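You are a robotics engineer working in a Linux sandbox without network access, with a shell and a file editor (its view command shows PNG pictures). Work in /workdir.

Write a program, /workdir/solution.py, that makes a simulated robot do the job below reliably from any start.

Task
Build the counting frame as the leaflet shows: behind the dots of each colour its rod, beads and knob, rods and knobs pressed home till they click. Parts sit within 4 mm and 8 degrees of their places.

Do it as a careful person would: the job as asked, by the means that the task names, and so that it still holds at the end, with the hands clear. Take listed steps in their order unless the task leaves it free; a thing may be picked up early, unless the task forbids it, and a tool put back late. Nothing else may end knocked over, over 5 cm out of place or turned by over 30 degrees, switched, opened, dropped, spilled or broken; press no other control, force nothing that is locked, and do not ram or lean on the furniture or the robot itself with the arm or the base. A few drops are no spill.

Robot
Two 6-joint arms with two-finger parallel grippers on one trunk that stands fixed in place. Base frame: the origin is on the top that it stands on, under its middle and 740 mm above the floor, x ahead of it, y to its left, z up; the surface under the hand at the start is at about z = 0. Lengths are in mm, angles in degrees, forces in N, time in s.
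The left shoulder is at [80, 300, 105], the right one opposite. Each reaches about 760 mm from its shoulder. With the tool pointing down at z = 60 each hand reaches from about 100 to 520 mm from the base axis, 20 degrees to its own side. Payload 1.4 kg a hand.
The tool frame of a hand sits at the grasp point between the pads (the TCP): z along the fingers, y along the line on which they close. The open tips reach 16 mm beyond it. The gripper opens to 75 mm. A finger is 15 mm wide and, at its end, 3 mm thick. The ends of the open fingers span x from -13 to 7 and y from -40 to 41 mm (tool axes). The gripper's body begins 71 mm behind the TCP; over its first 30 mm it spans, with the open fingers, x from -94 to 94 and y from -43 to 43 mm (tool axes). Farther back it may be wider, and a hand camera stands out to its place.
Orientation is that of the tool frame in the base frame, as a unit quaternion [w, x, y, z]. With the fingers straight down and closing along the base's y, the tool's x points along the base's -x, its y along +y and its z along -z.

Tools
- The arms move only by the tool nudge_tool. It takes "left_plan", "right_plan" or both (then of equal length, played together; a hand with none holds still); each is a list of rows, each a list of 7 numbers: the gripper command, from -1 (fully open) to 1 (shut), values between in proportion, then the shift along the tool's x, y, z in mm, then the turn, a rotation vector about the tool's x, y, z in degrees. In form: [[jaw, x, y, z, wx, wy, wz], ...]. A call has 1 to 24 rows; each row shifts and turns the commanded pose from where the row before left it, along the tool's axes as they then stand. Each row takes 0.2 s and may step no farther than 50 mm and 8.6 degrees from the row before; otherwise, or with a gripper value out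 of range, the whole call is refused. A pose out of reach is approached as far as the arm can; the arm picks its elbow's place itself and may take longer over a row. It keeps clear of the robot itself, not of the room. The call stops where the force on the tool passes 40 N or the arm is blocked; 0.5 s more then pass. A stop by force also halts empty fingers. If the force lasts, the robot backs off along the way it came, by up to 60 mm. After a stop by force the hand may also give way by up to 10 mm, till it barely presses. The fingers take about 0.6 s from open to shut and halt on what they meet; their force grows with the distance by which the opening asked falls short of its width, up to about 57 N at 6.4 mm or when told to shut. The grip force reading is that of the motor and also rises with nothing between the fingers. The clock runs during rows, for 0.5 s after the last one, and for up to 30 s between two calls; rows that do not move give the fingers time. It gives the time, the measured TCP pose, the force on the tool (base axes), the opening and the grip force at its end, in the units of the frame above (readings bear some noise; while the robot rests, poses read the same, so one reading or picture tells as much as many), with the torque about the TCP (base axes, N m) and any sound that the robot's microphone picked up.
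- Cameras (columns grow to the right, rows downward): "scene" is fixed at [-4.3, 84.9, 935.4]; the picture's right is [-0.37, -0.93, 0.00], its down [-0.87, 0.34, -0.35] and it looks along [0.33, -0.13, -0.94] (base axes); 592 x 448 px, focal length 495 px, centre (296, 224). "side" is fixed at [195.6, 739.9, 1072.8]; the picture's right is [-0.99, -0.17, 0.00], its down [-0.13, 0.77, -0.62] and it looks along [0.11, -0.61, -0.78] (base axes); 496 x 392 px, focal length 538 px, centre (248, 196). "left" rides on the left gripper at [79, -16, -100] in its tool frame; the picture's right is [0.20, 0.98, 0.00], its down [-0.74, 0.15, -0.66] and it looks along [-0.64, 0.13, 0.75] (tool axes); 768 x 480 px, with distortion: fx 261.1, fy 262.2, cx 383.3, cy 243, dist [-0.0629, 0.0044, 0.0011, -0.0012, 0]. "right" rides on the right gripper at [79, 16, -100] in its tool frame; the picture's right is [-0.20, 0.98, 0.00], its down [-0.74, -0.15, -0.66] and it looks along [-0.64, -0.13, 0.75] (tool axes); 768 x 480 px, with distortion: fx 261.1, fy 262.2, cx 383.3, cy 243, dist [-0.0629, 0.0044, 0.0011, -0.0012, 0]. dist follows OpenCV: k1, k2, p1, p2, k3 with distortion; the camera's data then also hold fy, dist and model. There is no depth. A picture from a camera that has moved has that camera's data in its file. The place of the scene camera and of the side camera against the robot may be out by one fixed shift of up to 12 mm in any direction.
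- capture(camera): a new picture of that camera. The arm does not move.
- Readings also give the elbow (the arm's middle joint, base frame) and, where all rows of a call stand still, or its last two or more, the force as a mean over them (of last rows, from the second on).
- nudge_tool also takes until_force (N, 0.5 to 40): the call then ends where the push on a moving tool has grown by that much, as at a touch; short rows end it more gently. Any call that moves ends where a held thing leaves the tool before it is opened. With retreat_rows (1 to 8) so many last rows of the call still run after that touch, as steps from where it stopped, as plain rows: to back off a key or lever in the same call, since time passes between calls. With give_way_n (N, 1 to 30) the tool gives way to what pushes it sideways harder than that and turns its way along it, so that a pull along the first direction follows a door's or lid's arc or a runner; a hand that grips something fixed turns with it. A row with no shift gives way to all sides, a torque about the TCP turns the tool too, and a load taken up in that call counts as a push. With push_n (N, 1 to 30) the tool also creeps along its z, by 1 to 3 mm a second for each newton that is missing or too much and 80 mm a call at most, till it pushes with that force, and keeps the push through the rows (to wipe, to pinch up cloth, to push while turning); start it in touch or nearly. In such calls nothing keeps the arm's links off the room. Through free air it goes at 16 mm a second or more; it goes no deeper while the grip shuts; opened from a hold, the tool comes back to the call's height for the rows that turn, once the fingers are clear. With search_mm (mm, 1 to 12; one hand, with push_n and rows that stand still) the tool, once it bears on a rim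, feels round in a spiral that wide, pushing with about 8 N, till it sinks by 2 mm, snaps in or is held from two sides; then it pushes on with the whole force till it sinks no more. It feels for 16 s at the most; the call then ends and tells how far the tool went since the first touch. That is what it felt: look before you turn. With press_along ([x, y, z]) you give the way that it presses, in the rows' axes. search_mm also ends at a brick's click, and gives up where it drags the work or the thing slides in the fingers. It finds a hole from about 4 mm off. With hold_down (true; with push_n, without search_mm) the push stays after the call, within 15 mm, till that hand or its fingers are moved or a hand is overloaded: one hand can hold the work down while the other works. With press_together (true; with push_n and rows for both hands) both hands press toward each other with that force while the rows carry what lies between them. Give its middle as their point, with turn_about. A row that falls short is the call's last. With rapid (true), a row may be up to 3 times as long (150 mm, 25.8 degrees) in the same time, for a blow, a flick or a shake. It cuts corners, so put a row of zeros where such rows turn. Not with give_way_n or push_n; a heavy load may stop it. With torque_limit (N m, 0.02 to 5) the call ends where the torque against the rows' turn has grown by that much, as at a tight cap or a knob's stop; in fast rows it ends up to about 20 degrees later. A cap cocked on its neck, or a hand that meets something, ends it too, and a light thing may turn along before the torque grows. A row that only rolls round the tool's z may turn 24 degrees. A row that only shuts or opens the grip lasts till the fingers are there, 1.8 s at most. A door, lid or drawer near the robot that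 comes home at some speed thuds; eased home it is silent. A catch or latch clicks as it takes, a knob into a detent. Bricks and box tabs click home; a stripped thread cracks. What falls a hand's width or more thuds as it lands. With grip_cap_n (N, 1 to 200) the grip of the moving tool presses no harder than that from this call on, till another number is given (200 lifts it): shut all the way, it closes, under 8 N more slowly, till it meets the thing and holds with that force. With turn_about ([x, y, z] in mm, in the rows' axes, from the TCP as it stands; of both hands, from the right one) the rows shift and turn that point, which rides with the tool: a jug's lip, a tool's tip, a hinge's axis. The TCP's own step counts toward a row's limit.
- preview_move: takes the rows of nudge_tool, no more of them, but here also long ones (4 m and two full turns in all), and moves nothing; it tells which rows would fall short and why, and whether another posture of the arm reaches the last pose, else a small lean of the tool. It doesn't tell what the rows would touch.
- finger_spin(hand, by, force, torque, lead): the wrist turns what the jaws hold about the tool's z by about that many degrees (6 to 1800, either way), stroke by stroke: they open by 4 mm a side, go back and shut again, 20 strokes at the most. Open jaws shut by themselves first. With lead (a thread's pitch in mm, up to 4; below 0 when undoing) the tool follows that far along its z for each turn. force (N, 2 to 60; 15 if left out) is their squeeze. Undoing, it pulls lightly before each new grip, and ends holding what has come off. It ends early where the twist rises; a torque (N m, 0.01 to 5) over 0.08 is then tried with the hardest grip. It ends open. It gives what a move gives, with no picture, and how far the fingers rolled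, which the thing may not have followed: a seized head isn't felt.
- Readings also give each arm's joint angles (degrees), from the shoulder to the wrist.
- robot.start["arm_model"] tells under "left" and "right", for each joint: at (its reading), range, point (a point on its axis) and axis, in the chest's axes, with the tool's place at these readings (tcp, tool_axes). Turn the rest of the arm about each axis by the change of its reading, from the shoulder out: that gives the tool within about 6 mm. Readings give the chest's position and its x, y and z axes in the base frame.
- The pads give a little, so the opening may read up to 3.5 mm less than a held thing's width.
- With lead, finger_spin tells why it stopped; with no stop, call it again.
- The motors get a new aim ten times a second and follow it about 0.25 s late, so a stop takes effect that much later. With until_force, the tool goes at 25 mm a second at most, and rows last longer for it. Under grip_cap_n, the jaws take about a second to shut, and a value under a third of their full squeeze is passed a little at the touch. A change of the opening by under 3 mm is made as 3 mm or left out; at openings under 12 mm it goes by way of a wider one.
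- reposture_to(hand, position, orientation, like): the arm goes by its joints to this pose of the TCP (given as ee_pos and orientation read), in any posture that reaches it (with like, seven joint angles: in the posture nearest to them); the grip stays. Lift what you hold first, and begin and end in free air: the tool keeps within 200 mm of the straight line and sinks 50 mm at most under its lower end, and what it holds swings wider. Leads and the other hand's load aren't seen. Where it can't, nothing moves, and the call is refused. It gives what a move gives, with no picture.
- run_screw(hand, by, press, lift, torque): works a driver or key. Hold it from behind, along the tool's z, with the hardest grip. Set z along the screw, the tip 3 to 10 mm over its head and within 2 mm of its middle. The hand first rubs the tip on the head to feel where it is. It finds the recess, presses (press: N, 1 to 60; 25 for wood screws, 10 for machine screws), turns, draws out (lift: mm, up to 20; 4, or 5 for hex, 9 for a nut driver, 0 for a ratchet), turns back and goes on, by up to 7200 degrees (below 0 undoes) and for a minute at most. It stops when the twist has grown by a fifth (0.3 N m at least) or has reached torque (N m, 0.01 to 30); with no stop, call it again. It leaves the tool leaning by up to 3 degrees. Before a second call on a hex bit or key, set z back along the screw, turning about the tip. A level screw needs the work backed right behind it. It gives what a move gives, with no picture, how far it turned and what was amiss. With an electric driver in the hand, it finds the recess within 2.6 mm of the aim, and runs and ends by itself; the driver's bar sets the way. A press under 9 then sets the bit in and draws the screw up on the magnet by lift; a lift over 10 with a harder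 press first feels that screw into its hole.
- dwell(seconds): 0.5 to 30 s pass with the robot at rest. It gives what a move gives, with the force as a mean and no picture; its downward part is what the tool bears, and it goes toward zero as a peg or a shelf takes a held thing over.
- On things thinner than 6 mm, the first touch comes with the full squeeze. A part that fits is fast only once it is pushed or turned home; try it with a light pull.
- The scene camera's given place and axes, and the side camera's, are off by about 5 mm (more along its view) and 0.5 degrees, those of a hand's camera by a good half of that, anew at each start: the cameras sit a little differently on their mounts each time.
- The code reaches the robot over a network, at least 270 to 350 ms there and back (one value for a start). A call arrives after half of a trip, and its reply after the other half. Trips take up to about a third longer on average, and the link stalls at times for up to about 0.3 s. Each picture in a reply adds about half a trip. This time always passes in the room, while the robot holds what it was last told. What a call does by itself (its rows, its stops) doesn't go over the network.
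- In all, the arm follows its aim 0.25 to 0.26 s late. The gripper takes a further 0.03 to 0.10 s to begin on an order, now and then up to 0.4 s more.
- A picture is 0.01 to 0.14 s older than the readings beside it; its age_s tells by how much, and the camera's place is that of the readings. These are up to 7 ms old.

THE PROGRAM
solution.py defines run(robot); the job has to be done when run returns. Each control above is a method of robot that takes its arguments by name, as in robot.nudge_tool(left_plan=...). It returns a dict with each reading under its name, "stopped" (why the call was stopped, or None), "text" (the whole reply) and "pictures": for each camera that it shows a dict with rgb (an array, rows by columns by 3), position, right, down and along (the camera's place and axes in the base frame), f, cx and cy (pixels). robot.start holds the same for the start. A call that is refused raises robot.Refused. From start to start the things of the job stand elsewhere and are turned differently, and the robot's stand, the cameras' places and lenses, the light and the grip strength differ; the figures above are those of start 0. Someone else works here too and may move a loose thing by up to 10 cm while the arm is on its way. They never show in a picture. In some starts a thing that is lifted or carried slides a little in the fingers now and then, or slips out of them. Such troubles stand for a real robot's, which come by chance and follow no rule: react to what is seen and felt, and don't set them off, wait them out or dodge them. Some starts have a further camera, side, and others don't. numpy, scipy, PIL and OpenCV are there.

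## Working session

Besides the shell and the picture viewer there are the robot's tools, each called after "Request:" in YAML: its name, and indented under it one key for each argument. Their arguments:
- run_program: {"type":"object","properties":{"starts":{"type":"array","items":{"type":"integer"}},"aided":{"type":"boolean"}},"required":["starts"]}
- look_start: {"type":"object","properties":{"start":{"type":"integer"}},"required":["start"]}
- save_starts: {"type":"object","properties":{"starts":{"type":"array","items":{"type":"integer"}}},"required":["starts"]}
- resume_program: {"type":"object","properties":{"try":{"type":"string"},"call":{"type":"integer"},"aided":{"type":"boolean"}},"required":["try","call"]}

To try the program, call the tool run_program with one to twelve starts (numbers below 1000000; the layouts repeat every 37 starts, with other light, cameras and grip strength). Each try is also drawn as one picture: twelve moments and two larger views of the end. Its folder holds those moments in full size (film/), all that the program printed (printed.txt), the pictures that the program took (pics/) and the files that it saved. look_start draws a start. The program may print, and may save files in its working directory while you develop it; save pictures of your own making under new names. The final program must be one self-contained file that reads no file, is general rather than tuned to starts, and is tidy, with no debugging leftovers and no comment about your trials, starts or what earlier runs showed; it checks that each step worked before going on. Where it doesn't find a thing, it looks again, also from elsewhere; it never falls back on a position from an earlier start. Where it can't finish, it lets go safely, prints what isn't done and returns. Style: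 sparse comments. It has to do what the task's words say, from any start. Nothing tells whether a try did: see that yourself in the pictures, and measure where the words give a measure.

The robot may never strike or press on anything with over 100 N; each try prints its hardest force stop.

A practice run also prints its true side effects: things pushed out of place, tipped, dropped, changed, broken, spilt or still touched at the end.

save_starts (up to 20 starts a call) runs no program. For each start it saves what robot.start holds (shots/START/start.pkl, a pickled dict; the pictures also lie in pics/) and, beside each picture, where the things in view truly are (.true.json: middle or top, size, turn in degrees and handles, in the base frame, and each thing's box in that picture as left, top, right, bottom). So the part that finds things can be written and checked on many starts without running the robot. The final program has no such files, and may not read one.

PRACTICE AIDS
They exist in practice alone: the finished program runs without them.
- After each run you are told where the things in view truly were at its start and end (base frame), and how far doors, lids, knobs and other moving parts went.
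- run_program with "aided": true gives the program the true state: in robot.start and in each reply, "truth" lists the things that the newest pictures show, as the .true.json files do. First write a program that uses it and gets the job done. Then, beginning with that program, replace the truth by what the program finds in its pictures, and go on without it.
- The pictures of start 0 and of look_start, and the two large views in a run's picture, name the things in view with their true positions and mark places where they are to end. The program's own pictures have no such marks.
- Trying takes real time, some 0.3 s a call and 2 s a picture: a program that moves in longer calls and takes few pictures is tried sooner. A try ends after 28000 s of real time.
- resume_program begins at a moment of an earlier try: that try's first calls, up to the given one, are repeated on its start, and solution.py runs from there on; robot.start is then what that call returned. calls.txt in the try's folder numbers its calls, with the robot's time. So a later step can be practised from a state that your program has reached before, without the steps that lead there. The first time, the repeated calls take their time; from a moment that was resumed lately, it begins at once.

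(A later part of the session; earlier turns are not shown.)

```bash
cd /workdir && cat ends2.py && ls runs/062_start72 runs/062_start72/film | head -40 && python3 ends2.py 062; ls -la ends*.png
```

```text
import sys, glob, re
from PIL import Image, ImageDraw
ds=[d for d in sorted(glob.glob('runs/%s_start*'%sys.argv[1])) if glob.glob(d+'/film/*.png')]
W,H=400,300
out=Image.new('RGB',(W*4,H*((len(ds)+1)//2)))
for i,d in enumerate(ds):
    a=Image.open(sorted(glob.glob(d+'/film/*.png'))[-1]).crop((55,0,585,400)).resize((W,H))
    b=Image.open(sorted(glob.glob(d+'/pics/*.png'),key=lambda f:int(re.findall(r'(\d+)_\w+\.png',f)[0]))[-1]).crop((160,0,608,336)).resize((W,H))
    ImageDraw.Draw(a).text((4,4),d.split('start')[1],fill=(255,0,0))
    out.paste(a,(2*W*(i%2),H*(i//2))); out.paste(b,(2*W*(i%2)+W,H*(i//2)))
out.save('ends.png')
runs/062_start72:
calls.txt
film
film.png
pics
printed.txt
solution.py

runs/062_start72/film:
00_0s.png
01_49s.png
02_85s.png
03_154s.png
04_265s.png
05_413s.png
06_574s.png
07_803s.png
08_998s.png
09_1230s.png
10_1441s.png
11_1754s.png
-rw-r--r-- 1 agent agent 2539097 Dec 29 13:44 ends.png
-rw-r--r-- 1 agent agent 1020337 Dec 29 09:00 endsA.png
```

View /workdir/ends.png

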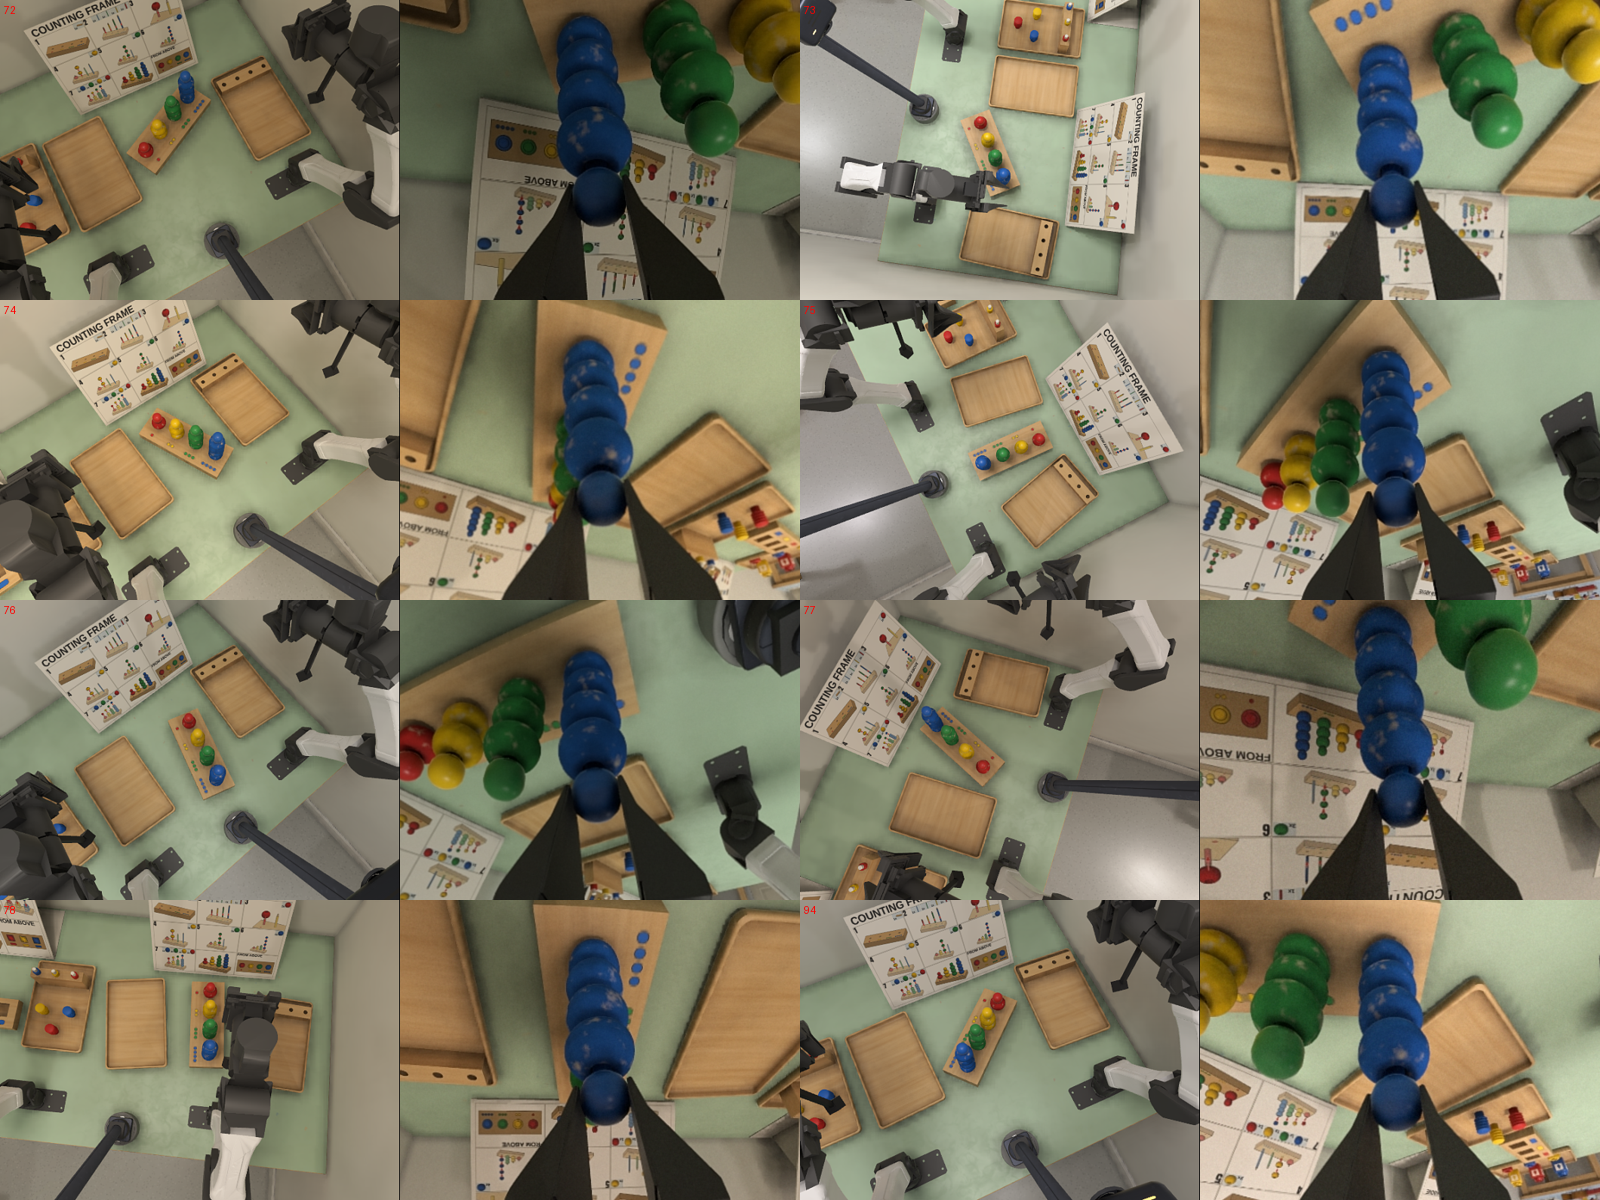

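```bash
cd /workdir && head -5 runs/062_start76/calls.txt | cut -c1-300; for d in runs/061_start* runs/062_start*; do echo "$d clicks: $(grep -ci click $d/calls.txt) thuds: $(grep -ci thud $d/calls.txt) left-tool: $(grep -c 'left the tool' $d/calls.txt)"; done; grep -n -i "click" solution.py | head -20; cmp solution.py runs/062_start76/solution.py && echo same
```

```text
1 4.4 s nudge_tool
2 8.8 s nudge_tool
3 10.4 s nudge_tool
4 14.8 s nudge_tool
5 19.2 s nudge_tool
runs/061_start64 clicks: 0 thuds: 0 left-tool: 0
runs/061_start65 clicks: 0 thuds: 0 left-tool: 0
runs/061_start66 clicks: 0 thuds: 0 left-tool: 0
runs/061_start67 clicks: 0 thuds: 0 left-tool: 0
runs/061_start68 clicks: 0 thuds: 0 left-tool: 0
runs/061_start69 clicks: 0 thuds: 0 left-tool: 0
runs/061_start70 clicks: 0 thuds: 0 left-tool: 0
runs/061_start71 clicks: 0 thuds: 0 left-tool: 0
runs/062_start72 clicks: 0 thuds: 0 left-tool: 0
runs/062_start73 clicks: 0 thuds: 0 left-tool: 0
runs/062_start74 clicks: 0 thuds: 0 left-tool: 0
runs/062_start75 clicks: 0 thuds: 0 left-tool: 0
runs/062_start76 clicks: 0 thuds: 0 left-tool: 0
runs/062_start77 clicks: 0 thuds: 0 left-tool: 0
runs/062_start78 clicks: 0 thuds: 0 left-tool: 0
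runs/062_start94 clicks: 0 thuds: 0 left-tool: 0
732:        self.opening, self.clicked = 75.0, False
750:        self.clicked |= any("heard" in line and "snap" in line for line in reply.get("text", "").splitlines())
1630:        arm.clicked = False
1665:            return arm.clicked or miss[2] < level - 6 and norm(miss[:2]) < 7
1667:        if arm.clicked or (inv(E) @ arm.tool @ swung)[2, 3] < level - 5 and abs(miss[1]) < 5:
1708:        """Raise the push step by step, swaying a little against jamming, till the part clicks."""
1715:            if not arm.clicked:
1726:            if arm.clicked:
1731:        raise Trouble("the %s does not click" % step.name)
1741:        E, arm.clicked = self.sight_entry(arm, step, E, 5), False
1748:            if arm.gripping and not arm.clicked:
1750:            if not arm.clicked and (arm.gripping or step.kind != "bead"):
same
```

View /workdir/runs/062_start76/film.png

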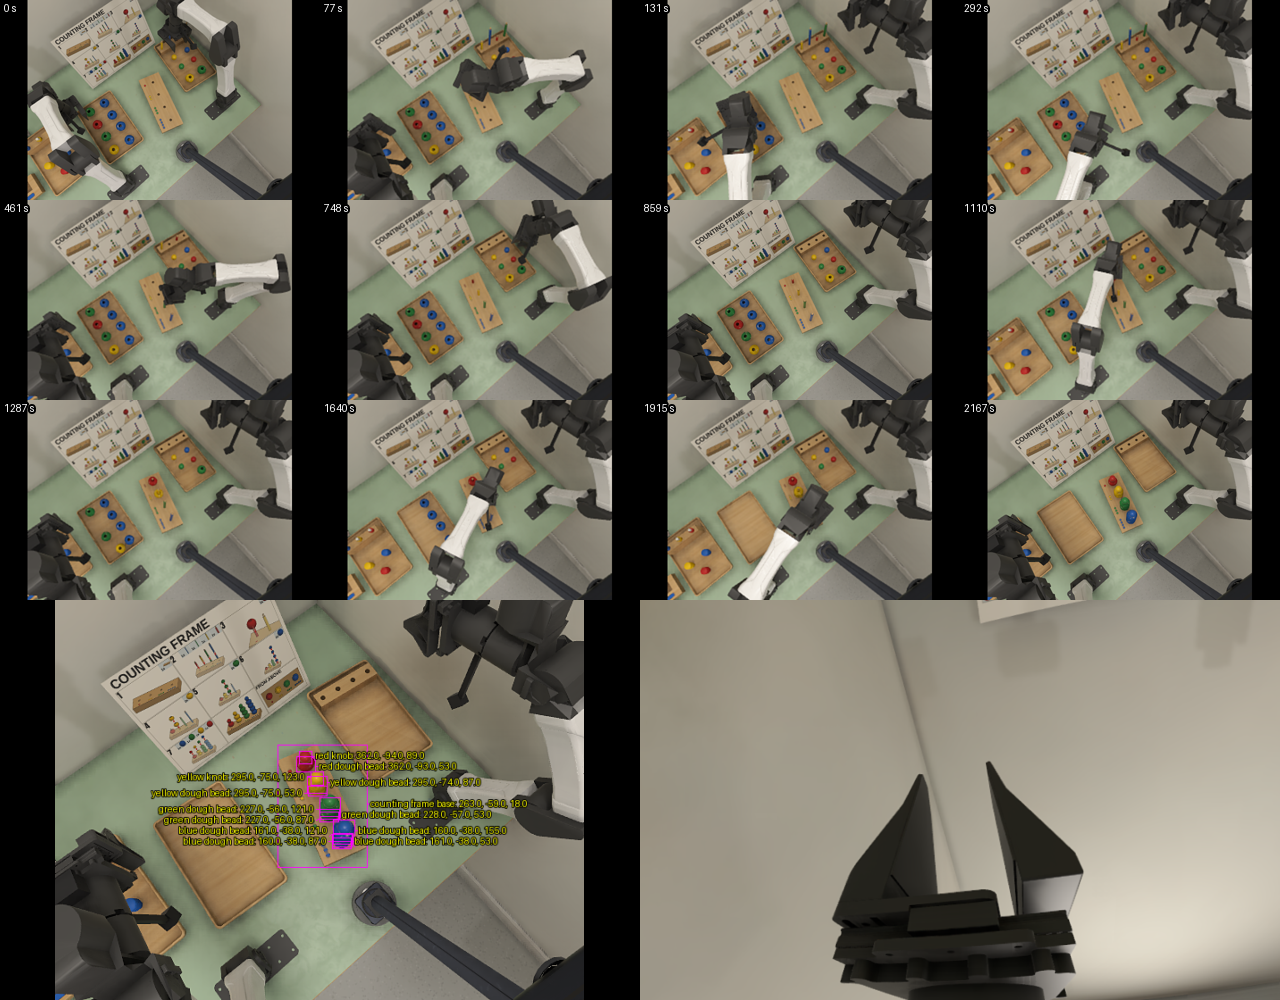

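```bash
cd /workdir && sed -n 1705,1848p solution.py; grep -n "open(\|truth\|imwrite\|\.save(" solution.py
```

```text
        raise Trouble("the %s does not find its way in" % step.name)

    def press(self, arm, seat):
        """Raise the push step by step, swaying a little against jamming, till the part clicks."""
        def aims(swings):
            return arm.as_read(arm.kin.inverse(arm.carrying(seat @ pose([0, 0, 0], rotation(swings)))))

        arm.glide(arm.carrying(seat), 2, False)
        push = arm.lead_for(arm.joints, -seat[:3, 2], arm.held.tip)
        for force, sway in ((8, 0), (14, 0), (20, 0), (20, 1.2), (26, 1), (26, 2), (33, 1), (33, 2)):
            if not arm.clicked:
                s = np.linspace(0, 1, 24 if sway else 8)[:, None]
                path = aims(sway * np.sin(np.pi * s) * np.c_[np.cos(15 * s), np.sin(15 * s), 0 * s]) + force * push
                with contextlib.suppress(Trouble):
                    arm.send(path + (arm.aim - path[0]) * (1 - ramp(s, -0.1, 0.6)))
        arm.send(np.linspace(arm.aim, aims(np.zeros(3)), 8))

    def press_home(self, arm, step, E, depth):
        for extra in (0, 4, 8):
            with contextlib.suppress(Trouble):
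                self.press(arm, E @ pose(-(depth + extra) * UP))
            if arm.clicked:
                return
            miss = apply(inv(self.sight_entry(arm, step, E, 3, True)), arm.load.tip)
            if not arm.gripping or miss[2] > -4 or norm(miss[:2]) > 9:
                raise Trouble("the %s is not in its place" % step.name)
        raise Trouble("the %s does not click" % step.name)

    def fit(self, arm, step):
        burden, yaw, depth = self.placing(arm, arm.held, step)
        if np.isinf(burden):
            raise Trouble("no room to fit the %s" % step.name)
        column = [part for part in self.room.fitted if part.colour == step.colour]
        E = pose(apply(self.room.board, entry(step)), turn(2, yaw))
        self.approach(arm, arm.carrying(E @ pose([0, 0, 0], turn(1, LEAN[step.kind]))),
                      [(55, 30), (30, 26), (0, 24), (0, 16), (0, 11)], column)
        E, arm.clicked = self.sight_entry(arm, step, E, 5), False
        try:
            if step.kind == "bead":
                self.thread(arm, step, E, depth)
            else:
                self.press_home(arm, step, self.slide_in(arm, step, E, LEAN[step.kind]), depth)
        except Trouble:
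            if arm.gripping and not arm.clicked:
                arm.glide(shifted(arm.tool, max(E[2, 3] + 14 - arm.load.tip[2], 1) * UP), 3)
            if not arm.clicked and (arm.gripping or step.kind != "bead"):
                raise
        self.let_go(arm)
        if step.kind == "bead":
            arm.glide(shifted(arm.tool, np.clip(E[2, 3] + 25 - arm.tool[2, 3], 1, 30) * UP), 8)
        self.room.fitted.append(step)
        if step.kind == "bead" and self.unseated(arm, [step]):
            self.room.fitted.pop()
            raise Trouble("the %s is not on its rod" % step.name)

    # ------------------------------------------------------------ the whole job

    def do(self, step):
        for _ in range(6):
            if step in self.room.fitted:
                return
            for arm in self.arms:
                if arm.held:
                    return self.fit(arm, step)
            # A part that has fallen on the board is in the way, and comes first.
            parts = [part for part in self.room.loose if part.name == step.name]
            parts = [part for part in parts if part.place[2] > BASE_TOP] or parts
            upright = [part for part in parts if part.tipped is None]
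            if parts and not upright:
                self.stand_up(parts[0])
                continue
            grasp = self.choose(step, upright)
            self.pick(grasp)
            if grasp.via:
                self.set_down(grasp.arm, [grasp.via])
        raise Trouble("the %s cannot be brought to the board" % step.name)

    def empty_hands(self, step=None):
        """Put down what the hands hold, but for a rod that can still be fitted in this step."""
        for arm in self.arms:
            if not arm.held:
                if arm.opening == 0:
                    arm.grip(min(arm.width + 12, 75))
            elif not arm.gripping:
                self.let_go(arm)
            elif arm.held.kind != "rod":
                self.set_down(arm, self.room.spots(arm.held), self.room.spots(arm.held, True), [arm.source])
            elif not step or np.isinf(self.placing(arm, arm.held, step)[0]):
                self.put_back(arm)

    def recover(self, step):
        """Put down what may sit badly in the hand, and find everything anew."""
        self.empty_hands(step)
        self.find_board()
        if not any(arm.held for arm in self.arms):
            arm = self.arms[int(self.room.board[1, 3] < 0)]
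            lost = len(self.room.loose) + len(self.room.fitted) < len(self.steps)
            if lost and step.kind == "bead" and step not in self.room.fitted and not self.unseated(arm, [step]):
                self.room.fitted.append(step)
            self.survey()

    def insist(self, action, remedy):
        """Do something; after a trouble, apply the remedy and try again."""
        for tries in range(TRIES):
            try:
                if tries:
                    remedy()
                return action()
            except Trouble as trouble:
                if tries == TRIES - 1:
                    raise
                print("Trying again:", trouble)

    def find_site(self):
        self.room.right = spot_wall(self.find_board(), self.room.board)
        self.calibrate(False)

    def build(self):
        self.insist(self.fold_arms, lambda: None)
        self.insist(self.find_site, lambda: None)
        self.insist(self.survey, self.find_board)
        self.insist(lambda: self.calibrate(True), self.find_board)
        for step in self.steps:
            self.insist(lambda: self.do(step), lambda: self.recover(step))

    def finish(self):
        """Leave the hands empty and clear, and tell what isn't done."""
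        for _ in range(2):
            with contextlib.suppress(Trouble):
                self.empty_hands()
        for arm in self.arms:
            with contextlib.suppress(Trouble):
                self.park(arm)
        missing = [step.name for step in self.steps if step not in self.room.fitted]
        print("Not done: " + ", ".join(missing) if missing else "The counting frame is built.")


def run(robot):
    job = Job(robot)
    try:
        job.build()
    except Trouble as trouble:
        print("Giving up:", trouble)
    job.finish()
```

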